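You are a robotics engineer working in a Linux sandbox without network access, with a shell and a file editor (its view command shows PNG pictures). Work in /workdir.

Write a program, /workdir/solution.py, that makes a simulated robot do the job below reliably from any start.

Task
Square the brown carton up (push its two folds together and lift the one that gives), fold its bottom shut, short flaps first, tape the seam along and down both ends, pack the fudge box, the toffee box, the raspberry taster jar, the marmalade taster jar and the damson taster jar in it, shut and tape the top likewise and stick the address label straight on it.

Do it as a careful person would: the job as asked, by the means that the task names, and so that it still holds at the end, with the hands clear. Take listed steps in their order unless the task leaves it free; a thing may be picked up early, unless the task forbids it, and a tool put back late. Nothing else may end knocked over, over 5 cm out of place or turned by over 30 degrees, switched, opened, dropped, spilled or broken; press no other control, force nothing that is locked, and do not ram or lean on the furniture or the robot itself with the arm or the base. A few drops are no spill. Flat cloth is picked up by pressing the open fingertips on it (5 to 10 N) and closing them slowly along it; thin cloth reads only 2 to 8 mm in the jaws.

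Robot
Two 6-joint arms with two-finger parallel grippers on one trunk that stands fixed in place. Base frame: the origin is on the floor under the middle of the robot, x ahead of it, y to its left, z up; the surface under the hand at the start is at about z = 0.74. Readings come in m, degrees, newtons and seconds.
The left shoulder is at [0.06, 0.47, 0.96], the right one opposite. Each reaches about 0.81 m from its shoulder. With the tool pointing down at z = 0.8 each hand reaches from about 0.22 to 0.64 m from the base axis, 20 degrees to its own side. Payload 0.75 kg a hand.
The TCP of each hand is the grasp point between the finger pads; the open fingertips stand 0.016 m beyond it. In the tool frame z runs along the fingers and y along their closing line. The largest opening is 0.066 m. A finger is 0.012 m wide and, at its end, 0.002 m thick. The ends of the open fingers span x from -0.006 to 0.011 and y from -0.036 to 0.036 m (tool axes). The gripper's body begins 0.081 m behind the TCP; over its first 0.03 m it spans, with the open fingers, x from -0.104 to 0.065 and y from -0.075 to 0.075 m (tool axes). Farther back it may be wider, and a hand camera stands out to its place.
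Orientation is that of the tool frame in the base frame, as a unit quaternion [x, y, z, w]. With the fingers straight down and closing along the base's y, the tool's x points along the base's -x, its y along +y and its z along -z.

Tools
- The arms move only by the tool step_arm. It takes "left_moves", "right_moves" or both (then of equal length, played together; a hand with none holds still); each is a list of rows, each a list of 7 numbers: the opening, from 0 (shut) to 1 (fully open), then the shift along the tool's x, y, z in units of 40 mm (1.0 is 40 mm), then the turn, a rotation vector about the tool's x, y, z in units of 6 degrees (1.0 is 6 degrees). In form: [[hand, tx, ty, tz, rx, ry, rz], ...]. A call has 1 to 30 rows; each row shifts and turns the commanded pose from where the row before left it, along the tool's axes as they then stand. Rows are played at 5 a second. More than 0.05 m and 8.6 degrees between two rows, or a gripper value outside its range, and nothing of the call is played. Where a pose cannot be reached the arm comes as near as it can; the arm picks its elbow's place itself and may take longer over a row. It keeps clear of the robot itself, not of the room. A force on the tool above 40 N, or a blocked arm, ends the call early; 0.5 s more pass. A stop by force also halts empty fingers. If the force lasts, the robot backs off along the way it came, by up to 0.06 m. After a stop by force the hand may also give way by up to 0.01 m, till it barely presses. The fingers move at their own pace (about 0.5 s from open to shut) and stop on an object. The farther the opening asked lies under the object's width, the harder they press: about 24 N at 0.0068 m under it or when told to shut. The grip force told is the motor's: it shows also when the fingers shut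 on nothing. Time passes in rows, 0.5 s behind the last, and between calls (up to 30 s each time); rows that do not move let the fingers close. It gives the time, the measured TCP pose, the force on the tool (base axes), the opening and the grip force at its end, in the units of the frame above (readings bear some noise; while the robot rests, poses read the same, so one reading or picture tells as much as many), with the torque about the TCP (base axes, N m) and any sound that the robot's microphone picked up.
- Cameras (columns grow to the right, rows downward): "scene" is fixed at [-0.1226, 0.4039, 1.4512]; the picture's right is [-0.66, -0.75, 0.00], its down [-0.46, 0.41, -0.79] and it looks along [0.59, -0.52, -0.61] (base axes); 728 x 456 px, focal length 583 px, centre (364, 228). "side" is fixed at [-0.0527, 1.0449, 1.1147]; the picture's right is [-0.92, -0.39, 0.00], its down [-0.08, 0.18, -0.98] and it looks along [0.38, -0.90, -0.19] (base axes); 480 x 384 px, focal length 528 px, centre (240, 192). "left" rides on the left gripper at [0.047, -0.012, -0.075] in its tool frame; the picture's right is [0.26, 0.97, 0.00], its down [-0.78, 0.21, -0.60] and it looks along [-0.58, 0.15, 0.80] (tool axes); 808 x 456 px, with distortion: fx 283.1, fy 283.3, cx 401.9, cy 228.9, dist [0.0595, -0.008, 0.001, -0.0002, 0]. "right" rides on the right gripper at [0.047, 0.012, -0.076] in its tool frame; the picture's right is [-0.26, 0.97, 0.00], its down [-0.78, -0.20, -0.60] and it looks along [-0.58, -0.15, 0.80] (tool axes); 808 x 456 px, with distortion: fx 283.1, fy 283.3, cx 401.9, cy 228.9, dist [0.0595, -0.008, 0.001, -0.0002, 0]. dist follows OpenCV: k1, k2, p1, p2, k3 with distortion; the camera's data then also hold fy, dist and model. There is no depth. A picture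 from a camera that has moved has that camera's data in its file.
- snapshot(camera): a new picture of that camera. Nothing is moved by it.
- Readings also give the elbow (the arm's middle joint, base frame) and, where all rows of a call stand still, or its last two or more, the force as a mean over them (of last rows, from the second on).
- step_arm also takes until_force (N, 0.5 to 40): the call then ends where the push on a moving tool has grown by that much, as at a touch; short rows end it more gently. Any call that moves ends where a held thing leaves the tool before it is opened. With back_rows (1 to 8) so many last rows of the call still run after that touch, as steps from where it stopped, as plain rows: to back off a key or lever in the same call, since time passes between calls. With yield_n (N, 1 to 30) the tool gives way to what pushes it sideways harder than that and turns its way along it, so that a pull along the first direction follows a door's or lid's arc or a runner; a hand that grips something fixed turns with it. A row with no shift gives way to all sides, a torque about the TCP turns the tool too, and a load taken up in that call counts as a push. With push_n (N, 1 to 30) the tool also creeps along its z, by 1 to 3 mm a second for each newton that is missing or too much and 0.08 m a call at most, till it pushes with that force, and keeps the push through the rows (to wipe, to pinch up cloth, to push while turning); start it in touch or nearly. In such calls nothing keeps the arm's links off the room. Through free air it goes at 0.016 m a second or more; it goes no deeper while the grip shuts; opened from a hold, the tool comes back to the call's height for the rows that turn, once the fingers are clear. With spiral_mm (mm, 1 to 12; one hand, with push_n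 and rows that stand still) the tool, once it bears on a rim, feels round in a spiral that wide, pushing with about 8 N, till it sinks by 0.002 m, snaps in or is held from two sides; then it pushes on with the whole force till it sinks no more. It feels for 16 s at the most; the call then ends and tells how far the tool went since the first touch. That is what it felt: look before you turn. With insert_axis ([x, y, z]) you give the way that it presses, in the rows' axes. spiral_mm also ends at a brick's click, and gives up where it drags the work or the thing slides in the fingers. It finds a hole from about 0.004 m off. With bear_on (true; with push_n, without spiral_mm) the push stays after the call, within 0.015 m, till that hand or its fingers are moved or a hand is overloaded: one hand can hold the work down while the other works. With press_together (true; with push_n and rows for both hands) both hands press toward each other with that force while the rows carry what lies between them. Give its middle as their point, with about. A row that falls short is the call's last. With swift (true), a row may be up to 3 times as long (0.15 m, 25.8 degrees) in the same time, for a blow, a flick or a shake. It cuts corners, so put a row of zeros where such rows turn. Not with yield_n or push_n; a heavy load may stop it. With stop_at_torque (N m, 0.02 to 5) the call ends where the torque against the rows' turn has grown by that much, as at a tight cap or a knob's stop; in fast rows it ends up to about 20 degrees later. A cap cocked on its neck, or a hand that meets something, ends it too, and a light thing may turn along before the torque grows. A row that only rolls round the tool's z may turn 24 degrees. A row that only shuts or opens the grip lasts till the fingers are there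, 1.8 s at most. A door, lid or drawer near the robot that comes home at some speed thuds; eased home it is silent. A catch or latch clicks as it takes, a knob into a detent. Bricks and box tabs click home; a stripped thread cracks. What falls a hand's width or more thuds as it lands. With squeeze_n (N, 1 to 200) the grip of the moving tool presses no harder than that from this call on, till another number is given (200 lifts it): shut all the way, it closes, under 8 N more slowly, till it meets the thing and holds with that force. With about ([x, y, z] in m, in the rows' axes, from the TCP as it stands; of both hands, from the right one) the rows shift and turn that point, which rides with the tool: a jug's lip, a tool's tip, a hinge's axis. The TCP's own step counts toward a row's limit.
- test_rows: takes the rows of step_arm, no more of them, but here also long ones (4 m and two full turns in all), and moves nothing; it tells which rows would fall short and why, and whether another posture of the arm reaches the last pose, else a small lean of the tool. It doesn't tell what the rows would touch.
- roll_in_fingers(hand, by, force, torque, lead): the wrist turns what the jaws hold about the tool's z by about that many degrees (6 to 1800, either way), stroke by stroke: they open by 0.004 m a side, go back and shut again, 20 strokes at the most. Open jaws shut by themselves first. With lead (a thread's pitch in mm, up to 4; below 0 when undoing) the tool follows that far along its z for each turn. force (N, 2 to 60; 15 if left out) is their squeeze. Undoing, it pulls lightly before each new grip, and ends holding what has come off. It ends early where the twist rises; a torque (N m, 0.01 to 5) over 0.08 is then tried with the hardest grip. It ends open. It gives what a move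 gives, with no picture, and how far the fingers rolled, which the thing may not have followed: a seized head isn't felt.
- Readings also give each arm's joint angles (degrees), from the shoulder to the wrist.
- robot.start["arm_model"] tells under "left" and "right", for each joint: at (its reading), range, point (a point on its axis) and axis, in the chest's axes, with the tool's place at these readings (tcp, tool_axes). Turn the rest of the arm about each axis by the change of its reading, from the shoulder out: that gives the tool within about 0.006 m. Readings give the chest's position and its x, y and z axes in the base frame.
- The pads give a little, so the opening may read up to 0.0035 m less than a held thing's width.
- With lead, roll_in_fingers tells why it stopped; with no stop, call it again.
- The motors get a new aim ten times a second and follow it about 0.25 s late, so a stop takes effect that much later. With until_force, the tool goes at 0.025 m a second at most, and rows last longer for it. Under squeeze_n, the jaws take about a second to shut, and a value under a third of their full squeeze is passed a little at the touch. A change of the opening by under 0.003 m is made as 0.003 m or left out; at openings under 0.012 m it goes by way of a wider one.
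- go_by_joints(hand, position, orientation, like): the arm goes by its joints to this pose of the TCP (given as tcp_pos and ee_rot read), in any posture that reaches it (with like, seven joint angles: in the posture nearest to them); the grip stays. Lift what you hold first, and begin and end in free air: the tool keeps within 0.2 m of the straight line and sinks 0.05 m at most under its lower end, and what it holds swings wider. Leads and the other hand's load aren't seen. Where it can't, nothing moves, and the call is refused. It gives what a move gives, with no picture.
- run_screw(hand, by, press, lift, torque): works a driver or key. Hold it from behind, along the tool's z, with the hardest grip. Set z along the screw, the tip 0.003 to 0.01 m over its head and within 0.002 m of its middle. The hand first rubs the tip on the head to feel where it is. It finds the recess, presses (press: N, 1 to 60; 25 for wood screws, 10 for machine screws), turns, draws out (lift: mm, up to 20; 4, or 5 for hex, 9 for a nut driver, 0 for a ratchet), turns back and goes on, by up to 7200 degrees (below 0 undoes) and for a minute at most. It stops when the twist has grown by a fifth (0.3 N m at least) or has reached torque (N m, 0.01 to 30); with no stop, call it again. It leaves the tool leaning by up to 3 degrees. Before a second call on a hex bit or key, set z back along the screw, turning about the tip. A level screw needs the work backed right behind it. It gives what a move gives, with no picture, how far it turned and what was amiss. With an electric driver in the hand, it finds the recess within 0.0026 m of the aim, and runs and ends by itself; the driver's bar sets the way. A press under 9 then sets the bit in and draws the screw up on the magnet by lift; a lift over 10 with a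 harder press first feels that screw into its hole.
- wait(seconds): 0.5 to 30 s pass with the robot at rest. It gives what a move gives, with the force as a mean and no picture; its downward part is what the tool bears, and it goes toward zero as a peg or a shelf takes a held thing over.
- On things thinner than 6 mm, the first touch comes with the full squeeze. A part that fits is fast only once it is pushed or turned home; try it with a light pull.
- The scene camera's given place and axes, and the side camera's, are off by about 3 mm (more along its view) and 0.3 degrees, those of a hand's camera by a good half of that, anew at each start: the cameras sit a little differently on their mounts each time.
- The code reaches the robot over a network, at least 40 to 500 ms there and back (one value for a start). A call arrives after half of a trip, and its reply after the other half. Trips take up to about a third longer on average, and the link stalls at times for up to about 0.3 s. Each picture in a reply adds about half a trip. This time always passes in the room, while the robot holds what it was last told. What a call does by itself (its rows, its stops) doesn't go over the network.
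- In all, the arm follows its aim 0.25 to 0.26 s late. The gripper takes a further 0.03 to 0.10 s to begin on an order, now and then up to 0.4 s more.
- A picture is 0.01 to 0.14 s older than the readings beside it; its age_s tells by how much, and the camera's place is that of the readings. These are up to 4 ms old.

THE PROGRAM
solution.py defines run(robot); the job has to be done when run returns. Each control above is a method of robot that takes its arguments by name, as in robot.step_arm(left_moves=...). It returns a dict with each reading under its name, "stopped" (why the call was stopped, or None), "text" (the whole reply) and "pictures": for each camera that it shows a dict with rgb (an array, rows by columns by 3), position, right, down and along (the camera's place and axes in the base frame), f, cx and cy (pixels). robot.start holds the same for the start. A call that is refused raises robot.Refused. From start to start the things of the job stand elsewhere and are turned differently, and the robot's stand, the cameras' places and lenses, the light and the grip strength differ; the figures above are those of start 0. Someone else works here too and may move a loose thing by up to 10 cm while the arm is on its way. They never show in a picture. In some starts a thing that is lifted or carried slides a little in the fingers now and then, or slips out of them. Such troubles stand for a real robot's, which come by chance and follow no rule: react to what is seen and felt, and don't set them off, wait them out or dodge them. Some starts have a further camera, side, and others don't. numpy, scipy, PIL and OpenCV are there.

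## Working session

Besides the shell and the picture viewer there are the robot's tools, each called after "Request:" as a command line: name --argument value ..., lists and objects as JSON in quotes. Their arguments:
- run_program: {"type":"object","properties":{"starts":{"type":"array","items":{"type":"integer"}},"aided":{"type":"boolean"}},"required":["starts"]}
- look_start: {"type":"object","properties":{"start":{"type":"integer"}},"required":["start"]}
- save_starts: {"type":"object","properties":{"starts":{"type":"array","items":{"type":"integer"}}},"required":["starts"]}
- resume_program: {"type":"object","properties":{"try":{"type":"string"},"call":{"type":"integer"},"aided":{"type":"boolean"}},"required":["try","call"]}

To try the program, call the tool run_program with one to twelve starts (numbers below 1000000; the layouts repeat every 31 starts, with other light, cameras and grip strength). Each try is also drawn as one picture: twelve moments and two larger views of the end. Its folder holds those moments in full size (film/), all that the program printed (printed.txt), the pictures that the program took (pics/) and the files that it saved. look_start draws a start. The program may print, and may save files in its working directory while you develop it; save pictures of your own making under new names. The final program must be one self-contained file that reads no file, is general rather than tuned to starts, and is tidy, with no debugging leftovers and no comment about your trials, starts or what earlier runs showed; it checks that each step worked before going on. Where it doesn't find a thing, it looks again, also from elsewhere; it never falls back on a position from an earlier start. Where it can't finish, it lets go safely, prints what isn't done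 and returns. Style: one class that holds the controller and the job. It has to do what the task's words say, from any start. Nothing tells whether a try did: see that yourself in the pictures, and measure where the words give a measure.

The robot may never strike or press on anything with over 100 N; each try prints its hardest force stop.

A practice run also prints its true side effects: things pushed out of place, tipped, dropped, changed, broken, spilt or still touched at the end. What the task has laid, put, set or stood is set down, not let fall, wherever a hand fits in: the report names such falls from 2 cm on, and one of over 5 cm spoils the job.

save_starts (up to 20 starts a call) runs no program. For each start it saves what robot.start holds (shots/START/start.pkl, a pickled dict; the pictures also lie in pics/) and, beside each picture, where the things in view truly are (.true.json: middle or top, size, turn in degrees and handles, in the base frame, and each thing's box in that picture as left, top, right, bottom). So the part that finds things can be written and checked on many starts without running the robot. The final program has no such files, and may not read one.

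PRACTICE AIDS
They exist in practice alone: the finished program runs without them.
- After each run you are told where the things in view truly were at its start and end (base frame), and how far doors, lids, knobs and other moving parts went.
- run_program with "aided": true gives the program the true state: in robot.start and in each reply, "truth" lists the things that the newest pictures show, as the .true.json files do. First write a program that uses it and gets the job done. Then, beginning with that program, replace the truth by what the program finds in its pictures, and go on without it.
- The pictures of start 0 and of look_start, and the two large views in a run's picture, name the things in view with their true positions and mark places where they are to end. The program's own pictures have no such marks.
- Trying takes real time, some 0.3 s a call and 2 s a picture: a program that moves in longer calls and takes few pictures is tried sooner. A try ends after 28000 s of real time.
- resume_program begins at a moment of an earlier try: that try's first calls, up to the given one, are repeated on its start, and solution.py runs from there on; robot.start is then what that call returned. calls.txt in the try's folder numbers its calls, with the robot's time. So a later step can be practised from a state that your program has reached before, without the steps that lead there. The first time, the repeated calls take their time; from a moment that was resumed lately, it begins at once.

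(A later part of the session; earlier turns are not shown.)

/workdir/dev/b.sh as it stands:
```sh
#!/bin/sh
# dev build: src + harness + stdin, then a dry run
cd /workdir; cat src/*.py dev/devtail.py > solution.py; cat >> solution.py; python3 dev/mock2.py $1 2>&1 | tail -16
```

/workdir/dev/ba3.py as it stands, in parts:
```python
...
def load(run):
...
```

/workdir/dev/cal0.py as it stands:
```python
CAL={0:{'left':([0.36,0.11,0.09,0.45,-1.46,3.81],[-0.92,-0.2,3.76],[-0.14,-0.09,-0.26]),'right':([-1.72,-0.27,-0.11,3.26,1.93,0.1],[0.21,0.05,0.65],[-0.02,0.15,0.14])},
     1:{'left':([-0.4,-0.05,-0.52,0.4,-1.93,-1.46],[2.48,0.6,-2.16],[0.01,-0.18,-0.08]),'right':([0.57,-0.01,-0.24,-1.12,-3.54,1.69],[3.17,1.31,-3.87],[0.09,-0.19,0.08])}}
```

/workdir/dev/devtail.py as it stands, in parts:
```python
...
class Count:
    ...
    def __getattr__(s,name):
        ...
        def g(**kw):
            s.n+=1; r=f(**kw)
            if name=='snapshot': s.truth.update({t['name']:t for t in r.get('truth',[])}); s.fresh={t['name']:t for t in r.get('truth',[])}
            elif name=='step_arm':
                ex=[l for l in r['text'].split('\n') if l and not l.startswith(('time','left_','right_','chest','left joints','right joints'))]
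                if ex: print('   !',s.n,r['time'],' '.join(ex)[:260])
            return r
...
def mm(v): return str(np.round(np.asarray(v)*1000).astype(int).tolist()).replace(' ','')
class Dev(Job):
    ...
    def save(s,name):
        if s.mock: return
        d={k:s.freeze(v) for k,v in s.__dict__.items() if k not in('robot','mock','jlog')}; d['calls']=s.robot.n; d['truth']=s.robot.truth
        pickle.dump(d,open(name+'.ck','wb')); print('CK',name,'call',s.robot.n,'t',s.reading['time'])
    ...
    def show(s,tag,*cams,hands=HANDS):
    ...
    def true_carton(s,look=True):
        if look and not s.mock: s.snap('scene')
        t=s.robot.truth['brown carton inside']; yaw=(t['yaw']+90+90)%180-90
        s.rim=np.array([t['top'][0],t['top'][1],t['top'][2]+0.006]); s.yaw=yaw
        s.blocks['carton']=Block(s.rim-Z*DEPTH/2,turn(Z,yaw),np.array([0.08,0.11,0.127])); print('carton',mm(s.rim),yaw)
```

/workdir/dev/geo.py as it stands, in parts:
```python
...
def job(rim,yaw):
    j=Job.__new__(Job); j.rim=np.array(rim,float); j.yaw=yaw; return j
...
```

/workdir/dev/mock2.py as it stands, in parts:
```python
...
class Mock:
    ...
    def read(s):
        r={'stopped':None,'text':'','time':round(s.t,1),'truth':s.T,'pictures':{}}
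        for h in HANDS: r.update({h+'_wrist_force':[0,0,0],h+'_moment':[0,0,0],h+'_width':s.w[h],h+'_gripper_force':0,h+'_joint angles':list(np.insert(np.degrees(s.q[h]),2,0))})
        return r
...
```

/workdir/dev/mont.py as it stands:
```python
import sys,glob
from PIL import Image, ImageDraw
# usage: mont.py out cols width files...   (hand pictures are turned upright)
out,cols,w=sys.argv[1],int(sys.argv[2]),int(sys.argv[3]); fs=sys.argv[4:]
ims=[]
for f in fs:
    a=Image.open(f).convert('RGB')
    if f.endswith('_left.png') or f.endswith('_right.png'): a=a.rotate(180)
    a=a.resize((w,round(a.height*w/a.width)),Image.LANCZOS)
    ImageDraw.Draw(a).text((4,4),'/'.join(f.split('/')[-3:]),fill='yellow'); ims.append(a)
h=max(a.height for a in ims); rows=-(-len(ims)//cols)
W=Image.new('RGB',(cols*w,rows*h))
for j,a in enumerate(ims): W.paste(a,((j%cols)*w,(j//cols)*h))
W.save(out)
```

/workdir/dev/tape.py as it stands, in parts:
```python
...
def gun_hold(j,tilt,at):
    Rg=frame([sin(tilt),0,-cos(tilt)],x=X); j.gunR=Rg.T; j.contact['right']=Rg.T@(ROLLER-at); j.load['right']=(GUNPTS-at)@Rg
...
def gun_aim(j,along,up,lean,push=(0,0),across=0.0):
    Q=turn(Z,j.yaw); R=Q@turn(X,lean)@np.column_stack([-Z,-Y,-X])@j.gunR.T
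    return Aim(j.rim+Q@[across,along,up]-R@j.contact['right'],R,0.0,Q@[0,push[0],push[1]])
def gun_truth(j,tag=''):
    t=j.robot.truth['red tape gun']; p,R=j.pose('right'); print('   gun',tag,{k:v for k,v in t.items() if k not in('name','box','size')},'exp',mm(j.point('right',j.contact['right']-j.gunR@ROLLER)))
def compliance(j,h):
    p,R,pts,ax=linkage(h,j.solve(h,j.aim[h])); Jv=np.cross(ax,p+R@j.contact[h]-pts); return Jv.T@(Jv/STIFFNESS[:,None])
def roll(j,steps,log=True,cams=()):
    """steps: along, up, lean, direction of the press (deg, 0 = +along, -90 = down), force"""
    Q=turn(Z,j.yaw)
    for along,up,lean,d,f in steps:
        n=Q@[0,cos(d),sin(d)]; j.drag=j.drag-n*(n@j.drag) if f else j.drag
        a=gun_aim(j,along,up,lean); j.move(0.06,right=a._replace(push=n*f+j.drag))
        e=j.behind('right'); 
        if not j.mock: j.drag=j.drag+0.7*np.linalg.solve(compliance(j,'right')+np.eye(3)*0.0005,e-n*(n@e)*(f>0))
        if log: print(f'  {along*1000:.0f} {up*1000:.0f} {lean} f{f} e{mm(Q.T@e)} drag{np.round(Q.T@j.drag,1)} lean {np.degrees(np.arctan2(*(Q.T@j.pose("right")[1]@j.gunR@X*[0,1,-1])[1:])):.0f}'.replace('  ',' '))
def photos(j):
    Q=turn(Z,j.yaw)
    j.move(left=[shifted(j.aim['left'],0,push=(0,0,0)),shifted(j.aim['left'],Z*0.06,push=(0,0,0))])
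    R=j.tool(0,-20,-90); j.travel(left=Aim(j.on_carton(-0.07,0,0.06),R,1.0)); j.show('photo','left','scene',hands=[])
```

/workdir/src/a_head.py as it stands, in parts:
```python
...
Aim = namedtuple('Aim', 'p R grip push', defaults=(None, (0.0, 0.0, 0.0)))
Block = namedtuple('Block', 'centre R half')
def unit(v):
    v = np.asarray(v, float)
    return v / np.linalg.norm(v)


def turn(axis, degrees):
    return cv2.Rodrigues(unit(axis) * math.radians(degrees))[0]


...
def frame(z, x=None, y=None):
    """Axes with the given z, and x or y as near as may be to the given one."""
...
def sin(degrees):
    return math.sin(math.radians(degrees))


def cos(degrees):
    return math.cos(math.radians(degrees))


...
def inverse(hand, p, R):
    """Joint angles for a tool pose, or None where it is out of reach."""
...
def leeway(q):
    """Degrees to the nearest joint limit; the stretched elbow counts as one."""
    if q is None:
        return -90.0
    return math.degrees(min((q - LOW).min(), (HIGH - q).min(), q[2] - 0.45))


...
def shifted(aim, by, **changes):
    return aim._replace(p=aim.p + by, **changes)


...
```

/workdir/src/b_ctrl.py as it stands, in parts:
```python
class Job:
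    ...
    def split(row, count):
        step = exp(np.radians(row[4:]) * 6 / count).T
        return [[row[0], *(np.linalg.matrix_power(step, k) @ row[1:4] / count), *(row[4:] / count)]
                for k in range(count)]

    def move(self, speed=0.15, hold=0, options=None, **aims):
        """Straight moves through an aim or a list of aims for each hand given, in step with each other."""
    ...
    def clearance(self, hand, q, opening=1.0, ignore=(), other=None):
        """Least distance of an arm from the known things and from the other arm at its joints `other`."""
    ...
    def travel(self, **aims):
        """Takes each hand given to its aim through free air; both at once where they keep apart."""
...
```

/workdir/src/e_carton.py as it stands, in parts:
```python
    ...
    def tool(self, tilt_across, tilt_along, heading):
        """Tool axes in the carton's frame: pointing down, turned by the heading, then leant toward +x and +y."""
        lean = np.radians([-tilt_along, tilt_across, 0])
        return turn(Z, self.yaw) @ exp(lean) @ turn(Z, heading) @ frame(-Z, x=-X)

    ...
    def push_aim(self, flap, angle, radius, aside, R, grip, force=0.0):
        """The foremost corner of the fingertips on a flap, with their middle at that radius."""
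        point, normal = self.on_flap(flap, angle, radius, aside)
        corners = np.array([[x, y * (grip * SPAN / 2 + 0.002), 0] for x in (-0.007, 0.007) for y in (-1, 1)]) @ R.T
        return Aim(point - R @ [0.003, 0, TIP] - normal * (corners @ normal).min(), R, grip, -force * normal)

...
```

```bash
cd /workdir && cat > /tmp/x.py <<'EOF'
def run(robot):
    j=Dev(robot,ck='033_start0/end'); j.true_carton(False); j.blocks['carton']=Block(j.rim-Z*0.088,turn(Z,j.yaw),np.array([0.08,0.11,0.09])); W=0.116; H=0.012
    roll(j,[(0.09,H,a,-90,7) for a in (-12,-6,0,6,12,18,24,30,36,42)]); j.show('cut','scene',hands=[])
    j.drag=np.zeros(3); roll(j,[(0.09,0.03,35,0,0),(0.09,0.08,20,0,0)]); j.show('up','scene','left',hands=[])
    j.move(right=gun_aim(j,0.0,0.07,0,across=-0.12))
    photos(j)
EOF
cat dev/tape.py /tmp/x.py | dev/b.sh 0
```

```text
Traceback (most recent call last):
  File "/workdir/dev/mock2.py", line 34, in <module>
    with contextlib.redirect_stdout(buf): G['run'](m)
                                          ~~~~~~~~^^^
  File "/workdir/solution.py", line 547, in run
    photos(j)
    ~~~~~~^^^
  File "/workdir/solution.py", line 541, in photos
    R=j.tool(0,-20,-90); j.travel(left=Aim(j.on_carton(-0.07,0,0.06),R,1.0)); j.show('photo','left','scene',hands=[])
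                         ~~~~~~~~^^^^^^^^^^^^^^^^^^^^^^^^^^^^^^^^^^^^^^^^^^^
  File "/workdir/solution.py", line 334, in travel
    there = {h: self.solve(h, a) for h, a in aims.items()}
                ~~~~~~~~~~^^^^^^
  File "/workdir/solution.py", line 198, in solve
    raise RuntimeError(f'the {hand} hand cannot reach {np.round(aim.p, 3)}')
RuntimeError: the left hand cannot reach [ 0.407 -0.087  0.977]
```

```bash
cd /workdir && python3 - <<'EOF'
s=open('/workdir/dev/tape.py').read()
s=s[:s.index('def photos')]+'''def view_aim(j,h,target,dist,way):
    best=None
    for a in range(0,360,15):
      for dx in (-0.3,0,0.3):
        for dy in (-0.3,0,0.3):
          d=unit(unit(way)+[dx,dy,0]); R=frame(d,x=[cos(a),sin(a),0.01])@turn(Y,17); p=target-d*dist-R@[0.047,0,-0.075]; q=inverse(h,p,R)
          if leeway(q)<5 or q[4]<0.4: continue
          s=min(leeway(q),20)-30*np.hypot(dx,dy)-abs(q[5])*3
          if best is None or s>best[0]:
            if j.clearance(h,q)>0.02: best=(s,Aim(p,R,1.0))
    return best[1]
def photos(j):
    Q=turn(Z,j.yaw)
    j.move(left=[shifted(j.aim['left'],0,push=(0,0,0)),shifted(j.aim['left'],Z*0.06,push=(0,0,0))])
    j.travel(left=view_aim(j,'left',j.rim,0.22,-Z)); j.show('photo','left','scene',hands=[])
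'''
open('/workdir/dev/tape.py','w').write(s)
EOF
cat dev/tape.py /tmp/x.py | dev/b.sh 0
```

```text
mock ok 20 s
```

Request:
resume_program --try "033_start0" --call 183 --aided true

```text
start 0: the program ran to its end; ended at 305 s after 20 calls; force stops 0; side effects: parcel gun is still touched; picture: runs/034_start0/film.png
truly, at the start (base frame, m): brown carton middle [0.42, -0.065, 0.742], turned -90.0 degrees; fudge box middle [0.609, -0.219, 0.754], turned -16.0 degrees; brown carton inside top [0.375, -0.065, 0.818], turned -90.0 degrees; toffee box middle [0.613, -0.3, 0.757], turned 19.0 degrees; raspberry taster jar middle [0.332, 0.106, 0.761], turned 81.0 degrees; marmalade taster jar middle [0.483, 0.091, 0.761], turned -70.0 degrees; damson taster jar middle [0.345, 0.172, 0.761], turned -23.0 degrees; address label middle [0.63, 0.07, 0.815], turned -90.0 degrees; brown carton back bottom flap middle [0.331, -0.215, 0.751], turned to 0.0 degrees (shut 90.0, open 0.0); brown carton back wall middle [0.42, -0.215, 0.751], turned to 178.0 degrees (shut 90.0, open 0.0); brown carton left bottom flap middle [0.335, -0.035, 0.748], turned to 0.0 degrees (shut 90.0, open 0.0); brown carton back top flap middle [0.509, -0.215, 0.751], turned to 0.0 degrees (shut 90.0, open 0.0); brown carton front bottom flap middle [0.331, -0.065, 0.742], turned to 0.0 degrees (shut 90.0, open 0.0); brown carton left wall middle [0.42, -0.035, 0.748], turned to 2.0 degrees (shut 90.0, open 0.0); brown carton front top flap middle [0.509, -0.065, 0.742], turned to 0.0 degrees (shut 90.0, open 0.0); brown carton left top flap middle [0.505, -0.035, 0.748], turned to 0.0 degrees (shut 90.0, open 0.0)
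truly, at the end (base frame, m): brown carton middle [0.296, -0.092, 0.866], turned -49.0 degrees; fudge box middle [0.609, -0.219, 0.754], turned -16.0 degrees; brown carton inside top [0.353, -0.041, 0.911], turned -49.0 degrees; toffee box middle [0.613, -0.3, 0.757], turned 19.0 degrees; raspberry taster jar middle [0.366, 0.44, 0.761], turned 137.0 degrees; marmalade taster jar middle [0.438, 0.443, 0.761], turned -34.0 degrees; damson taster jar middle [0.298, 0.44, 0.761], turned 16.0 degrees; address label middle [0.63, 0.07, 0.815], turned -90.0 degrees; red tape gun middle [0.301, -0.155, 1.131], turned 140.0 degrees; brown carton back bottom flap middle [0.382, -0.015, 0.917], turned to 90.0 degrees (shut 90.0, open 0.0); brown carton left bottom flap middle [0.308, 0.011, 0.913], turned to 89.7 degrees (shut 90.0, open 0.0); brown carton front bottom flap middle [0.324, -0.067, 0.917], turned to 90.0 degrees (shut 90.0, open 0.0); brown carton right bottom flap middle [0.398, -0.093, 0.913], turned to 89.7 degrees (shut 90.0, open 0.0); brown carton back wall middle [0.411, 0.01, 0.866], turned to 89.9 degrees (shut 90.0, open 0.0); brown carton left wall middle [0.282, 0.039, 0.866], turned to 90.1 degrees (shut 90.0, open 0.0); brown carton right wall middle [0.424, -0.121, 0.866], turned to 90.1 degrees (shut 90.0, open 0.0)
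truly, parts that move: brown carton back bottom flap turns from 90 (shut) to 0 (open) degrees: 0 at the start, 0 to 90.3 on the way, 90 at the end; brown carton back wall turns from 90 (shut) to 0 (open) degrees: 178 at the start, 89.9 to 178 on the way, 89.9 at the end; brown carton left bottom flap turns from 90 (shut) to 0 (open) degrees: 0 at the start, 0 to 90 on the way, 89.7 at the end; brown carton back top flap turns from 90 (shut) to 0 (open) degrees: 0 at the start, 0 to 11 on the way, 1.5 at the end; brown carton front bottom flap turns from 90 (shut) to 0 (open) degrees: 0 at the start, 0 to 90.3 on the way, 90 at the end; brown carton left wall turns from 90 (shut) to 0 (open) degrees: 2 at the start, 2 to 90.1 on the way, 90.1 at the end; brown carton front top flap turns from 90 (shut) to 0 (open) degrees: 0 at the start, 0 to 0 on the way, 0 at the end; brown carton left top flap turns from 90 (shut) to 0 (open) degrees: 0 at the start, 0 to 0 on the way, 0 at the end
carton [361,-34,917] 41.0
 90 12 -12 f7 e[0,-1,2] drag[ 2.6 -0.9 -0. ] lean -11
   ! 185 285.6 heard: rip
 90 12 -6 f7 e[-2,5,2] drag[ 2.4 -0.6 0.1] lean -6
 90 12 0 f7 e[-1,7,2] drag[ 2.5 -0.2 -0.1] lean -1
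 90 12 6 f7 e[-2,10,3] drag[ 2.6 0.4 -0.4] lean 5
 90 12 12 f7 e[-2,10,2] drag[ 2.8 1.2 -0.7] lean 11
 90 12 18 f7 e[-2,9,2] drag[ 3.  2.1 -0.7] lean 17
 90 12 24 f7 e[-1,4,2] drag[ 3.2 2.6 -0.4] lean 24
   ! 191 292.3 heard: rip
 90 12 30 f7 e[0,4,4] drag[ 3.7 3.2 -0.6] lean 29
 90 12 36 f7 e[0,4,6] drag[ 4.2 4. -0.7] lean 35
 90 12 42 f7 e[-2,2,2] drag[4. 4.1 0. ] lean 40
cut | bb=90 bt=11 fb=90 lb=90 w=90.1 rb=90 c[305,-83,866] y-49 t90
 90 30 35 f0 e[0,0,3] drag[-0.5 -0.5 0.8] lean 35
 90 80 20 f0 e[1,0,-2] drag[ 0. -0.2 0.2] lean 20
up | bb=90 bt=11 fb=90 lb=90 w=90.1 rb=90 c[305,-83,866] y-49 t90
   ! 199 300.7 heard: snap
photo | bb=90 fb=90 lb=90 w=90.1 rb=90 w=90.1 c[296,-92,866] y-49 t90
```

```bash
cd /workdir && ls runs/034_start0/pics | grep png | tr '\n' ' '; python3 dev/mont.py pics/a.png 2 760 $(ls runs/034_start0/pics/*_left.png | tail -1) $(ls runs/034_start0/pics/*_scene.png | tail -3)
```

```text
227_side.png 239_scene.png 242_scene.png 243_left.png 247_left.png 248_scene.png 
```

View /workdir/pics/a.png

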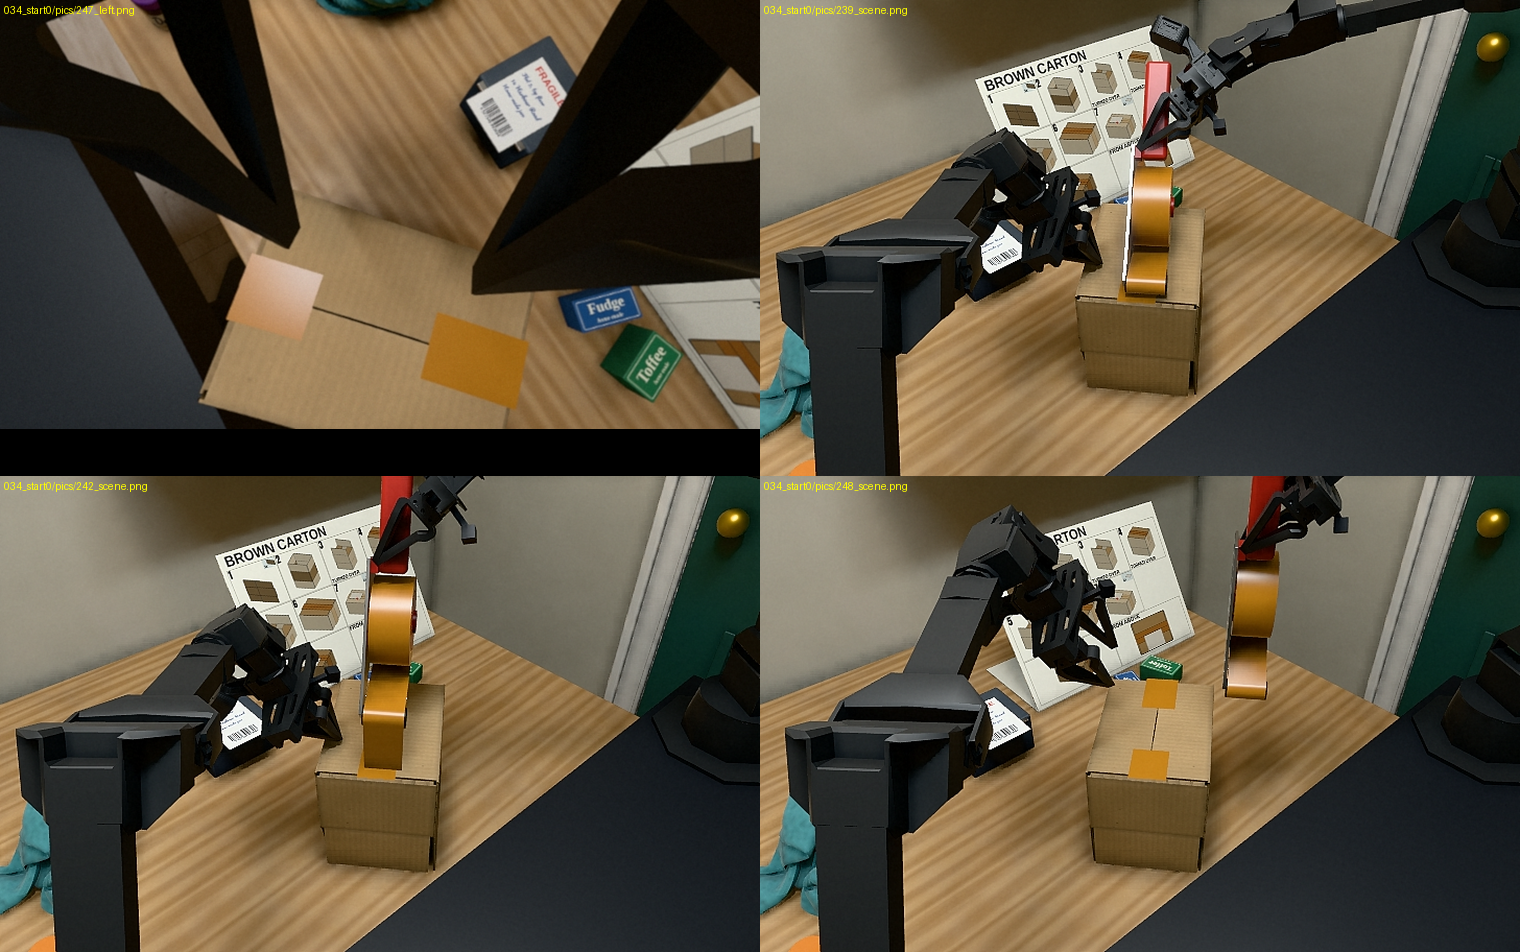

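```bash
cd /workdir && cat dev/vw.py; cat runs/034_start0/pics/247_left.json | head -c 900; cat runs/034_start0/pics/247_left.true.json 2>/dev/null | head -c 1500
```

```text
import sys; sys.path.insert(0,'/workdir/dev')
from kin import *
from cal0 import CAL
import pickle
from truecam import proj, ortho
np.set_printoptions(suppress=True,precision=4,linewidth=200)
def mount(start,h):
    s=pickle.load(open(f'/workdir/shots/{start}/start.pkl','rb')); q=np.radians(np.delete(s['arm_model'][h]['at'],2)); p,R=fk(h,q); cam=s['pictures'][h]
    return R.T@(cam['position']-p),R.T@ortho(cam)
def loadcam(path,start=0,flip=False):
    cam=json.load(open(path+'.json')); cam['img']=cv2.imread(path+'.png'); h=path.split('_')[-1]
    R=ortho(cam); c=np.array(cam['position'])
    if h in SIDE:
        cm,Rm=mount(start,h); Rt=R@Rm.T; p=c-Rt@cm; q=ik(h,p,Rt,all=True)[int(flip)]
        off,dm,dr=CAL[start][h]; p,Rt=fk(h,q+np.radians(off)); c=p+Rt@(cm+np.array(dm)/1000); R=Rt@rv(np.radians(dr))@Rm
        cam['tool']=(p,Rt)
    cam['R'],cam['c']=R,c
    return cam
def plane_view(cam,O,U,V,ur,vr,res=0.0004,grid=0.01,gamma=0.7):
    O,U,V=map(np.array,(O,U,V))
    u=np.arange(ur[0],ur[1],res); v=np.arange(vr[1],vr[0],-res)
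    P=O+u[None,:,None]*U+v[:,None,None]*V
    m=proj(cam,P,cam['R'],cam['c']).astype(np.float32)
    im=cv2.remap(cam['img'],m[...,0],m[...,1],cv2.INTER_CUBIC); im=(255*(im/255.)**gamma).astype(np.uint8)
    if grid:
        for a in np.arange(np.ceil(ur[0]/grid),ur[1]/grid):
            for b in np.arange(np.ceil(vr[0]/grid),vr[1]/grid):
                x,y=int(round((a*grid-ur[0])/res)),int(round((vr[1]-b*grid)/res))
                cv2.circle(im,(x,y),2 if a%5==0 and b%5==0 else 1,(255,255,0),-1)
                if a%5==0 and b%5==0: cv2.putText(im,f'{a*grid*1000:.0f},{b*grid*1000:.0f}',(x+3,y-3),0,0.35,(255,255,0))
    return im
def ray(cam,uv):
    K=np.array([[cam['f'],0,cam['cx']],[0,cam.get('fy',cam['f']),cam['cy']],[0,0,1]])
    xy=cv2.undistortPoints(np.array([[uv]],float),K,np.array(cam.get('dist',[0,0,0,0,0.]),float))[0,0]
    return cam['R']@np.r_[xy,1]
def onz(cam,uv,z):
    d=ray(cam,uv); return cam['c']+d*(z-cam['c'][2])/d[2]
{"position": [0.371, 0.0271, 1.1301], "right": [-0.8121, 0.5761, -0.0926], "down": [0.5647, 0.8159, 0.1242], "along": [0.147, 0.0485, -0.9879], "f": 283.1, "cx": 401.9, "cy": 228.9, "fy": 283.3, "dist": [0.0595, -0.008, 0.001, -0.0002, 0], "model": "radial", "age_s": 0.023}
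```

```bash
cd /workdir && python3 - <<'EOF'
s=open('/workdir/dev/tape.py').read()
a=s.index("        if log: print"); b=s.index('def view_aim')
s=s[:a]+'''        if log: print(f'{along*1000:.0f},{up*1000:.0f} e{mm(Q.T@e)} d{mm(Q.T@j.drag/1000)} {j.heard}',end='; ')
    print()
'''+s[b:]
s=s.replace("j.move(0.06,right=a._replace(push=n*f+j.drag))","j.move(speed,right=a._replace(push=n*f+j.drag)); j.heard=j.reading['text'].partition('heard:')[2].split('\\n')[0].strip().upper()").replace("log=True,cams=()","log=True,speed=0.06")
open('/workdir/dev/tape.py','w').write(s)
s=open('/workdir/dev/devtail.py').read()
s=s.replace("'right joints'))]","'right joints','heard: rip','heard: snap'))]")
open('/workdir/dev/devtail.py','w').write(s)
EOF
cat > /tmp/x.py <<'EOF'
def run(robot):
    j=Dev(robot,ck='032_start0/pre'); j.drag=np.zeros(3); W=-0.1165; H=0.012; gun_hold(j,46.5,j.at)
    roll(j,[(W-0.012,-0.055,50,0,0),(W,-0.055,50,0,1),(W,-0.055,50,0,4),(W,-0.055,50,0,8)]+[(W,u/1000,50,0,8) for u in range(-47,0,8)],speed=0.04); j.show('wall','scene',hands=[])
    roll(j,[(W,0.0,48,0,7)]+[(-0.105-0.012*cos(a),0.012*sin(a),48-a*0.3,-a,7+a/30) for a in (20,40,60,80,90)],speed=0.04); j.show('corner','left',hands=[])
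    roll(j,[(a/1000,H,15,-90,11) for a in range(-97,-50,8)],speed=0.04); j.show('top','left','scene'); gun_truth(j); j.save('top')
    Q=turn(Z,j.yaw); R=j.tool(32,10,0)
    def L(z,f): return j.push_aim('far',90,0.02,0.04,R,0.0,f)._replace() if not z else shifted(j.push_aim('far',90,0.02,0.04,R,0.0,0),Z*z)
    j.move(left=[shifted(j.aim['left'],0,push=(0,0,0)),shifted(j.aim['left'],Q@[0,0.03,0.04],push=(0,0,0))])
    j.move(left=[shifted(j.aim['left'],Q@[0.08,0.0,0.0]),L(0.04,0),L(0,0),L(0,8)]); j.show('side','scene',hands=['left']); j.save('side')
    roll(j,[(a/1000,H,10-(a+50)*0.15,-90,11) for a in range(-45,95,12)],speed=0.04); j.show('end','scene'); gun_truth(j); j.save('end')
EOF
cat dev/tape.py /tmp/x.py | dev/b.sh 0
```

```text
mock ok 49 s
```

Request:
resume_program --try "032_start0" --call 150 --aided true

```text
start 0: the program ran to its end; ended at 296 s after 42 calls; force stops 0; side effects: jam carton back bottom is still touched; parcel gun is still touched; picture: runs/035_start0/film.png
truly, at the start (base frame, m): brown carton middle [0.42, -0.065, 0.742], turned -90.0 degrees; fudge box middle [0.609, -0.219, 0.754], turned -16.0 degrees; brown carton inside top [0.375, -0.065, 0.818], turned -90.0 degrees; toffee box middle [0.613, -0.3, 0.757], turned 19.0 degrees; raspberry taster jar middle [0.332, 0.106, 0.761], turned 81.0 degrees; marmalade taster jar middle [0.483, 0.091, 0.761], turned -70.0 degrees; damson taster jar middle [0.345, 0.172, 0.761], turned -23.0 degrees; address label middle [0.63, 0.07, 0.815], turned -90.0 degrees; brown carton back bottom flap middle [0.331, -0.215, 0.751], turned to 0.0 degrees (shut 90.0, open 0.0); brown carton back wall middle [0.42, -0.215, 0.751], turned to 178.0 degrees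 (shut 90.0, open 0.0); brown carton left bottom flap middle [0.335, -0.035, 0.748], turned to 0.0 degrees (shut 90.0, open 0.0); brown carton back top flap middle [0.509, -0.215, 0.751], turned to 0.0 degrees (shut 90.0, open 0.0); brown carton front bottom flap middle [0.331, -0.065, 0.742], turned to 0.0 degrees (shut 90.0, open 0.0); brown carton left wall middle [0.42, -0.035, 0.748], turned to 2.0 degrees (shut 90.0, open 0.0); brown carton front top flap middle [0.509, -0.065, 0.742], turned to 0.0 degrees (shut 90.0, open 0.0); brown carton left top flap middle [0.505, -0.035, 0.748], turned to 0.0 degrees (shut 90.0, open 0.0)
truly, at the end (base frame, m): brown carton middle [0.27, 0.014, 0.866], turned -72.0 degrees; fudge box middle [0.609, -0.219, 0.754], turned -16.0 degrees; brown carton inside top [0.343, 0.037, 0.911], turned -72.0 degrees; toffee box middle [0.613, -0.3, 0.757], turned 19.0 degrees; raspberry taster jar middle [0.366, 0.44, 0.761], turned 137.0 degrees; marmalade taster jar middle [0.438, 0.443, 0.761], turned -34.0 degrees; damson taster jar middle [0.298, 0.44, 0.761], turned 16.0 degrees; address label middle [0.63, 0.07, 0.815], turned -90.0 degrees; brown carton back bottom flap middle [0.38, 0.046, 0.917], turned to 90.4 degrees (shut 90.0, open 0.0); brown carton right bottom flap middle [0.365, -0.03, 0.909], turned to 95.7 degrees (shut 90.0, open 0.0); brown carton front bottom flap middle [0.288, 0.02, 0.949], turned to 30.7 degrees (shut 90.0, open 0.0); red tape gun middle [0.324, -0.005, 1.068], turned -52.0 degrees; brown carton left bottom flap middle [0.321, 0.101, 0.913], turned to 90.1 degrees (shut 90.0, open 0.0); brown carton back wall middle [0.417, 0.058, 0.866], turned to 91.4 degrees (shut 90.0, open 0.0);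 brown carton right wall middle [0.376, -0.066, 0.866], turned to 88.6 degrees (shut 90.0, open 0.0); brown carton left wall middle [0.311, 0.138, 0.866], turned to 88.6 degrees (shut 90.0, open 0.0)
truly, parts that move: brown carton back bottom flap turns from 90 (shut) to 0 (open) degrees: 0 at the start, 0 to 90.4 on the way, 90.4 at the end; brown carton back wall turns from 90 (shut) to 0 (open) degrees: 178 at the start, 89.7 to 178 on the way, 91.4 at the end; brown carton left bottom flap turns from 90 (shut) to 0 (open) degrees: 0 at the start, 0 to 90.1 on the way, 90.1 at the end; brown carton back top flap turns from 90 (shut) to 0 (open) degrees: 0 at the start, 0 to 0 on the way, 0 at the end; brown carton front bottom flap turns from 90 (shut) to 0 (open) degrees: 0 at the start, 0 to 90.3 on the way, 30.7 at the end; brown carton left wall turns from 90 (shut) to 0 (open) degrees: 2 at the start, 2 to 90.3 on the way, 88.6 at the end; brown carton front top flap turns from 90 (shut) to 0 (open) degrees: 0 at the start, 0 to 0 on the way, 0 at the end; brown carton left top flap turns from 90 (shut) to 0 (open) degrees: 0 at the start, 0 to 0 on the way, 0 at the end
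-128,-55 e[0,1,-2] d[0,0,-1] ; -116,-55 e[0,3,5] d[0,0,0] ; -116,-55 e[1,1,0] d[0,0,0] ; -116,-55 e[1,-4,-8] d[1,1,-1] ; -116,-47 e[0,-6,-7] d[2,1,-3] ; -116,-39 e[1,-6,-3] d[3,0,-3] RIP; -116,-31 e[1,-6,0] d[3,0,-4] ; -116,-23 e[-1,-6,2] d[3,0,-3] ; -116,-15 e[0,-6,0] d[3,0,-3] RIP; -116,-7 e[0,-6,1] d[2,0,-3] ; 
wall | bb=90 fb=90 lb=90 w=90.1 rb=90 c[293,-91,866] y-49 t90
-116,0 e[-2,-6,-1] d[2,0,-3] ; -116,4 e[4,-8,8] d[2,-1,-2] ; -114,8 e[11,-6,19] d[4,-1,-2] ; -111,10 e[9,9,24] d[6,0,-2] ; -107,12 e[2,19,24] d[7,2,-2] ; -105,12 e[-1,11,19] d[7,3,-1] ; 
corner | bb=90 fb=90 lb=90 w=90.1 rb=90 c[293,-91,866] y-49 t90
-97,12 e[-1,16,17] d[7,5,-1] ; -89,12 e[-3,19,14] d[7,6,-1] RIP; -81,12 e[-5,13,11] d[7,7,0] ; -73,12 e[-4,13,12] d[6,8,-1] ; -65,12 e[-5,21,11] d[6,10,-1] ; -57,12 e[-6,21,10] d[6,11,-1] ; 
top l[307,5,923] b[4,-1,-2] F[-1,0,27] r[404,-97,919] b[-18,12,10] F[23,0,-1] w26.6 | bb=90 fb=90 lb=90 w=90.1 rb=90 c[292,-91,867] y-49 t90
   gun  {'centre': [0.468, -0.173, 1.046], 'yaw': 179.0, 'tilt': 88, 'foot_top_z': [0.889, 1.203], 'handles': [[0.459, -0.163, 1.14]]} exp [460,-162,1043]
CK top call 176 t 272.0
side l[368,25,920] b[-2,1,3] F[-2,-2,14] | bb=90 fb=43 lb=90 w=89.0 rb=90 w=89.0 c[281,16,866] y-72 t90
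CK side call 179 t 279.9
-45,12 e[3,-81,-14] d[3,5,6] ; -33,12 e[8,-38,4] d[4,3,1] ; -21,12 e[5,-22,5] d[4,2,1] ; -9,12 e[3,-8,6] d[4,1,0] ; 3,12 e[0,1,7] d[5,1,0] ; 15,12 e[0,2,9] d[5,1,0] ; 27,12 e[-2,10,8] d[5,2,0] ; 39,12 e[-5,17,8] d[4,3,0] ; 51,12 e[-4,13,8] d[4,3,0] ; 63,12 e[-3,4,9] d[3,4,0] ; 75,12 e[-4,6,9] d[3,4,1] ; 87,12 e[-3,6,11] d[2,4,0] ; 
end l[357,21,920] b[9,5,3] F[-4,-3,16] r[299,21,918] b[-7,2,11] F[8,-14,-4] w23.3 | bb=90 fb=31 lb=90 w=88.6 rb=96 w=88.6 c[270,14,866] y-72 t90
   gun  {'centre': [0.325, -0.005, 1.068], 'yaw': -52.0, 'tilt': 88, 'foot_top_z': [0.903, 1.233], 'handles': [[0.297, 0.025, 1.154]]} exp [322,2,1065]
CK end call 192 t 296.0
```

```bash
cd /workdir
cat > /tmp/x.py <<'EOF'
def run(robot):
    j=Dev(robot,ck='032_start0/pre'); j.drag=np.zeros(3); W=-0.112; H=0.011; gun_hold(j,46.5,j.at)
    roll(j,[(W-0.014,-0.055,50,0,0),(W,-0.055,50,0,1),(W,-0.055,50,0,4),(W,-0.055,50,0,7)]+[(W,u/1000,50,0,7) for u in range(-47,0,8)]+[(W,-0.002,50,0,7)],speed=0.04); j.show('wall','scene',hands=[])
    j.drag*=0
    roll(j,[(W-0.004,-0.002,48,0,0),(W-0.004,0.016,35,0,0),(-0.10,0.02,20,0,0),(-0.094,0.018,15,0,0)],speed=0.05); j.show('corner','left',hands=[])
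    roll(j,[(-0.094,H,15,-90,3),(-0.094,H,15,-90,10)]+[(a/1000,H,15,-90,10) for a in range(-86,-50,8)],speed=0.04); j.show('top','left','scene'); gun_truth(j); j.save('top')
    Q=turn(Z,j.yaw); R=j.tool(32,10,0)
    def L(z,f): return j.push_aim('far',90,0.02,0.04,R,0.0,f)._replace() if not z else shifted(j.push_aim('far',90,0.02,0.04,R,0.0,0),Z*z)
    j.move(left=[shifted(j.aim['left'],0,push=(0,0,0)),shifted(j.aim['left'],Q@[0,0.03,0.04],push=(0,0,0))])
    j.move(left=[shifted(j.aim['left'],Q@[0.08,0.0,0.0]),L(0.04,0),L(0,0),L(0,10)]); j.show('side','scene',hands=['left']); j.save('side')
    roll(j,[(a/1000,H,10-(a+50)*0.15,-90,10) for a in range(-45,95,12)],speed=0.04); j.show('end','scene'); gun_truth(j); j.save('end')
EOF
cat dev/tape.py /tmp/x.py | dev/b.sh 0
```

```text
mock ok 49 s
```

Request:
resume_program --try "032_start0" --call 150 --aided true

```text
start 0: the program ran to its end; ended at 297 s after 42 calls; force stops 0; side effects: jam carton back bottom is still touched; parcel gun is still touched; picture: runs/036_start0/film.png
truly, at the start (base frame, m): brown carton middle [0.42, -0.065, 0.742], turned -90.0 degrees; fudge box middle [0.609, -0.219, 0.754], turned -16.0 degrees; brown carton inside top [0.375, -0.065, 0.818], turned -90.0 degrees; toffee box middle [0.613, -0.3, 0.757], turned 19.0 degrees; raspberry taster jar middle [0.332, 0.106, 0.761], turned 81.0 degrees; marmalade taster jar middle [0.483, 0.091, 0.761], turned -70.0 degrees; damson taster jar middle [0.345, 0.172, 0.761], turned -23.0 degrees; address label middle [0.63, 0.07, 0.815], turned -90.0 degrees; brown carton back bottom flap middle [0.331, -0.215, 0.751], turned to 0.0 degrees (shut 90.0, open 0.0); brown carton back wall middle [0.42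, -0.215, 0.751], turned to 178.0 degrees (shut 90.0, open 0.0); brown carton left bottom flap middle [0.335, -0.035, 0.748], turned to 0.0 degrees (shut 90.0, open 0.0); brown carton back top flap middle [0.509, -0.215, 0.751], turned to 0.0 degrees (shut 90.0, open 0.0); brown carton front bottom flap middle [0.331, -0.065, 0.742], turned to 0.0 degrees (shut 90.0, open 0.0); brown carton left wall middle [0.42, -0.035, 0.748], turned to 2.0 degrees (shut 90.0, open 0.0); brown carton front top flap middle [0.509, -0.065, 0.742], turned to 0.0 degrees (shut 90.0, open 0.0); brown carton left top flap middle [0.505, -0.035, 0.748], turned to 0.0 degrees (shut 90.0, open 0.0)
truly, at the end (base frame, m): brown carton middle [0.296, -0.089, 0.866], turned -49.0 degrees; fudge box middle [0.609, -0.219, 0.754], turned -16.0 degrees; brown carton inside top [0.354, -0.038, 0.911], turned -49.0 degrees; toffee box middle [0.613, -0.3, 0.757], turned 19.0 degrees; raspberry taster jar middle [0.366, 0.44, 0.761], turned 137.0 degrees; marmalade taster jar middle [0.438, 0.443, 0.761], turned -34.0 degrees; damson taster jar middle [0.298, 0.44, 0.761], turned 16.0 degrees; address label middle [0.63, 0.07, 0.815], turned -90.0 degrees; brown carton back bottom flap middle [0.382, -0.012, 0.917], turned to 90.3 degrees (shut 90.0, open 0.0); red tape gun middle [0.306, 0.003, 1.077], turned -53.0 degrees; brown carton left bottom flap middle [0.308, 0.014, 0.913], turned to 90.0 degrees (shut 90.0, open 0.0); brown carton back wall middle [0.411, 0.013, 0.866], turned to 89.9 degrees (shut 90.0, open 0.0); brown carton left wall middle [0.283, 0.042, 0.866], turned to 90.1 degrees (shut 90.0, open 0.0); brown carton front bottom flap middle [0.325, -0.064, 0.917], turned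 to 90.3 degrees (shut 90.0, open 0.0); brown carton right bottom flap middle [0.399, -0.09, 0.913], turned to 90.0 degrees (shut 90.0, open 0.0); brown carton back top flap middle [0.409, 0.012, 0.778], turned to 3.1 degrees (shut 90.0, open 0.0)
truly, parts that move: brown carton back bottom flap turns from 90 (shut) to 0 (open) degrees: 0 at the start, 0 to 90.3 on the way, 90.3 at the end; brown carton back wall turns from 90 (shut) to 0 (open) degrees: 178 at the start, 89.9 to 178 on the way, 89.9 at the end; brown carton left bottom flap turns from 90 (shut) to 0 (open) degrees: 0 at the start, 0 to 90 on the way, 90 at the end; brown carton back top flap turns from 90 (shut) to 0 (open) degrees: 0 at the start, 0 to 3.1 on the way, 3.1 at the end; brown carton front bottom flap turns from 90 (shut) to 0 (open) degrees: 0 at the start, 0 to 90.3 on the way, 90.3 at the end; brown carton left wall turns from 90 (shut) to 0 (open) degrees: 2 at the start, 2 to 90.1 on the way, 90.1 at the end; brown carton front top flap turns from 90 (shut) to 0 (open) degrees: 0 at the start, 0 to 0 on the way, 0 at the end; brown carton left top flap turns from 90 (shut) to 0 (open) degrees: 0 at the start, 0 to 0 on the way, 0 at the end
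-126,-55 e[-1,1,-2] d[0,0,0] ; -112,-55 e[1,7,6] d[0,-1,1] ; -112,-55 e[0,4,0] d[0,0,1] ; -112,-55 e[0,-1,-8] d[1,1,-1] ; -112,-47 e[1,-2,-7] d[1,1,-2] ; -112,-39 e[1,-2,-3] d[2,0,-3] ; -112,-31 e[1,-2,0] d[2,0,-3] RIP; -112,-23 e[0,-2,0] d[2,0,-3] RIP; -112,-15 e[0,-3,1] d[2,0,-2] ; -112,-7 e[1,-2,1] d[2,0,-2] ; -112,-2 e[0,-2,0] d[2,0,-2] RIP; 
wall | bb=90 fb=90 lb=90 w=90.1 rb=90 c[293,-91,866] y-49 t90
-116,-2 e[0,-3,0] d[0,-1,0] ; -116,16 e[-1,4,2] d[-1,0,1] ; -100,20 e[2,0,1] d[0,0,1] ; -94,18 e[0,0,0] d[0,0,0] ; 
corner | bb=90 fb=90 lb=90 w=90.1 rb=90 c[293,-91,866] y-49 t90
-94,11 e[2,4,0] d[1,0,-1] RIP; -94,11 e[9,18,9] d[4,2,-3] ; -86,11 e[7,7,8] d[6,3,-2] ; -78,11 e[0,-4,6] d[6,3,0] ; -70,11 e[-3,-3,6] d[5,2,1] RIP; -62,11 e[-2,1,5] d[4,2,0] ; -54,11 e[-1,2,6] d[4,3,0] RIP; 
top l[308,4,923] b[3,-1,-1] F[1,0,25] r[386,-84,922] b[-2,1,6] F[11,6,6] w22.6 | bb=90 fb=90 lb=90 w=90.1 rb=90 c[293,-91,866] y-49 t90
   gun  {'centre': [0.441, -0.147, 1.048], 'yaw': 129.0, 'tilt': 90, 'foot_top_z': [0.882, 1.213], 'handles': [[0.45, -0.159, 1.142]]} exp [442,-148,1046]
CK top call 176 t 272.3
side l[371,28,920] b[-5,-2,3] F[4,-5,19] | bb=90 bt=2.2 fb=90 lb=90 w=90.1 rb=90 c[295,-90,866] y-49 t90
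CK side call 179 t 280.5
-45,11 e[1,-7,6] d[4,2,0] ; -33,11 e[1,-5,5] d[4,2,0] RIP; -21,11 e[0,-3,5] d[4,1,0] ; -9,11 e[1,-1,5] d[4,1,0] RIP; 3,11 e[1,-3,5] d[4,1,0] RIP; 15,11 e[-1,-3,4] d[4,1,0] ; 27,11 e[-1,-4,3] d[3,1,0] RIP; 39,11 e[1,-2,4] d[3,0,0] RIP; 51,11 e[-1,-3,3] d[3,0,0] ; 63,11 e[-1,-3,3] d[3,0,0] RIP; 75,11 e[-2,-2,3] d[2,0,0] RIP; 87,11 e[-1,-2,2] d[2,0,0] ; 
end l[373,29,920] b[-6,-3,3] F[0,-2,18] r[291,26,926] b[1,-2,2] F[-2,-12,2] w22.2 | bb=90 bt=3.1 fb=90 lb=90 w=90.1 rb=90 c[296,-89,866] y-49 t90
   gun  {'centre': [0.306, 0.003, 1.077], 'yaw': -53.0, 'tilt': 90, 'foot_top_z': [0.917, 1.236], 'handles': [[0.289, 0.024, 1.168]]} exp [310,4,1073]
CK end call 192 t 296.7
```

```bash
cd /workdir
cat > /tmp/g.py <<'EOF'
exec(open('/workdir/dev/geo.py').read()); exec(open('/workdir/dev/tape.py').read())
at=np.array([-0.05,-0.0165,-0.008])
for rim in (0.917,0.841):
  j=job([0.35,-0.11,rim],45); j.contact={}; j.load={}; gun_hold(j,46.5,at); Q=turn(Z,45)
  for al,up,lean in [(-.112,-.05,70),(-.112,-.05,50),(-.112,-.05,30),(-.09,.012,15),(-.09,.012,0),(-.09,.012,-15),(0,.012,0),(0,.012,-15),(.09,.012,0),(.09,.012,-20),(.115,-.01,-55),(.115,-.05,-55),(.115,-.05,-70)]:
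    a=gun_aim(j,al,up,lean); q=inverse('right',a.p,a.R)
    if q is None: print(al,up,lean,None); continue
    j.aim={'right':a}; C=Q.T@compliance(j,'right')@Q*1000
    print(al,up,lean,np.degrees(q).round(),'lee %.0f'%leeway(q),'xx %.1f yy %.1f zz %.1f xy %.1f xz %.1f yz %.1f'%(C[0,0],C[1,1],C[2,2],C[0,1],C[0,2],C[1,2]))
EOF
python3 /tmp/g.py; python3 - <<'EOF'
import json,glob
for f in sorted(glob.glob('/workdir/shots/0/pics/*scene*.true.json')):
    d=json.load(open(f)); print({k:(v if k!='things' else len(v)) for k,v in d.items()})
    for t in d['things']:
        if 'carton' not in t['name'] or 'inside' in t['name']: print(t)
EOF
```

```text
-0.112 -0.05 70 [ -5.  48.  76.  76.  86. -48.] lee 18 xx 5.5 yy 3.0 zz 8.0 xy -1.2 xz 3.1 yz 0.5
-0.112 -0.05 50 [ -1.  31.  85.  66.  74. -51.] lee 35 xx 5.7 yy 4.3 zz 7.2 xy -0.1 xz 3.8 yz 2.6
-0.112 -0.05 30 [  7.  15.  93.  55.  60. -50.] lee 50 xx 5.3 yy 7.0 zz 5.2 xy 1.1 xz 3.5 yz 3.6
-0.09 0.012 15 [ 19.   1.  91.  35.  55. -32.] lee 45 xx 4.2 yy 10.0 zz 3.5 xy 1.4 xz 2.6 yz 3.3
-0.09 0.012 0 [ 32.  -4.  94.  12.  48. -17.] lee 38 xx 3.8 yy 11.5 zz 2.2 xy 1.2 xz 2.0 yz 1.2
-0.09 0.012 -15 [ 47.  -6.  96. -17.  47.   3.] lee 37 xx 3.6 yy 11.5 zz 2.2 xy 0.7 xz 1.8 yz -1.3
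0 0.012 0 [48. -6. 96. -2. 47.  4.] lee 37 xx 3.6 yy 11.5 zz 2.2 xy -0.0 xz 1.9 yz 1.1
0 0.012 -15 [ 62.  -3.  93. -29.  53.  21.] lee 43 xx 3.7 yy 11.4 zz 2.3 xy -0.6 xz 1.9 yz -1.5
0.09 0.012 0 [ 63.  -3.  92. -16.  49.  24.] lee 39 xx 3.8 yy 11.4 zz 2.2 xy -1.3 xz 1.8 yz 0.9
0.09 0.012 -20 [ 79.   7.  81. -40.  65.  35.] lee 55 xx 4.6 yy 10.4 zz 2.8 xy -1.9 xz 2.4 yz -2.3
0.115 -0.01 -55 [ 97.  39.  56. -65.  90.  32.] lee 27 xx 5.0 yy 5.4 zz 6.3 xy -0.5 xz 2.8 yz -3.3
0.115 -0.05 -55 [ 97.  40.  61. -65.  87.  38.] lee 26 xx 5.5 yy 5.3 zz 6.3 xy -0.5 xz 3.1 yz -3.1
0.115 -0.05 -70 [100.  55.  48. -74.  96.  29.] lee 11 xx 4.9 yy 3.7 zz 7.4 xy 0.2 xz 2.4 yz -2.1
-0.112 -0.05 70 [ -5.  57.  74.  76.  84. -55.] lee 9 xx 6.1 yy 3.1 zz 7.5 xy -1.5 xz 3.3 yz 0.3
-0.112 -0.05 50 [ -1.  38.  88.  69.  70. -61.] lee 28 xx 6.4 yy 4.3 zz 6.7 xy -0.4 xz 3.9 yz 2.2
-0.112 -0.05 30 [  7.  21. 100.  62.  54. -63.] lee 44 xx 5.5 yy 6.6 zz 4.7 xy 0.8 xz 3.5 yz 3.0
-0.09 0.012 15 [ 19.   4. 103.  42.  44. -43.] lee 34 xx 4.3 yy 9.1 zz 3.2 xy 1.1 xz 2.7 yz 2.8
-0.09 0.012 0 [ 32.  -2. 106.  16.  34. -23.] lee 24 xx 4.0 yy 9.9 zz 2.1 xy 0.8 xz 2.2 yz 0.9
-0.09 0.012 -15 [ 47.  -4. 109. -23.  33.  11.] lee 23 xx 3.7 yy 9.8 zz 2.1 xy 0.9 xz 1.9 yz -0.9
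0 0.012 0 [ 48.  -4. 108.  -3.  32.   5.] lee 22 xx 3.8 yy 9.7 zz 2.1 xy 0.3 xz 2.1 yz 1.0
0 0.012 -15 [ 62.  -1. 105. -36.  41.  32.] lee 31 xx 3.6 yy 10.3 zz 2.1 xy -0.2 xz 2.0 yz -1.1
0.09 0.012 0 [ 63.  -1. 105. -21.  36.  30.] lee 26 xx 3.6 yy 10.0 zz 2.1 xy -0.5 xz 1.9 yz 1.1
0.09 0.012 -20 [ 79.   9.  94. -46.  55.  46.] lee 45 xx 4.6 yy 9.8 zz 2.6 xy -1.5 xz 2.5 yz -1.9
0.115 -0.01 -55 [ 97.  43.  64. -66.  85.  42.] lee 23 xx 5.8 yy 5.2 zz 6.2 xy -0.4 xz 3.2 yz -2.9
0.115 -0.05 -55 [ 97.  46.  67. -66.  83.  47.] lee 20 xx 6.2 yy 5.2 zz 6.1 xy -0.3 xz 3.4 yz -2.7
0.115 -0.05 -70 [100.  62.  49. -73.  93.  37.] lee 4 xx 5.5 yy 3.8 zz 7.3 xy 0.4 xz 2.8 yz -1.8
{'time_s': 0.0, 'things': 16}
{'name': 'fudge box', 'centre': [0.609, -0.219, 0.754], 'size': [0.085, 0.042, 0.028], 'yaw': -16.0, 'tilt': 0, 'foot_top_z': [0.74, 0.768], 'box': [340, 186, 375, 224]}
{'name': 'brown carton inside', 'top': [0.375, -0.065, 0.818], 'size': [0.198, 0.138], 'yaw': -90.0}
{'name': 'toffee box', 'centre': [0.613, -0.3, 0.757], 'size': [0.075, 0.045, 0.034], 'yaw': 19.0, 'tilt': 0, 'foot_top_z': [0.74, 0.774], 'box': [364, 171, 405, 204]}
{'name': 'raspberry taster jar', 'centre': [0.332, 0.106, 0.761], 'size': [0.044, 0.044, 0.042], 'yaw': 81.0, 'tilt': 0, 'foot_top_z': [0.74, 0.782], 'box': [297, 350, 329, 391]}
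{'name': 'marmalade taster jar', 'centre': [0.483, 0.091, 0.761], 'size': [0.044, 0.044, 0.042], 'yaw': -70.0, 'tilt': 0, 'foot_top_z': [0.74, 0.782], 'box': [248, 291, 278, 327]}
{'name': 'damson taster jar', 'centre': [0.345, 0.172, 0.761], 'size': [0.044, 0.044, 0.042], 'yaw': -23.0, 'tilt': 0, 'foot_top_z': [0.74, 0.782], 'box': [253, 369, 287, 411]}
{'name': 'address label', 'centre': [0.63, 0.07, 0.815], 'size': [0.076, 0.114, 0.0], 'yaw': -90.0, 'tilt': 0, 'foot_top_z': [0.814, 0.816], 'box': [219, 213, 259, 255]}
```

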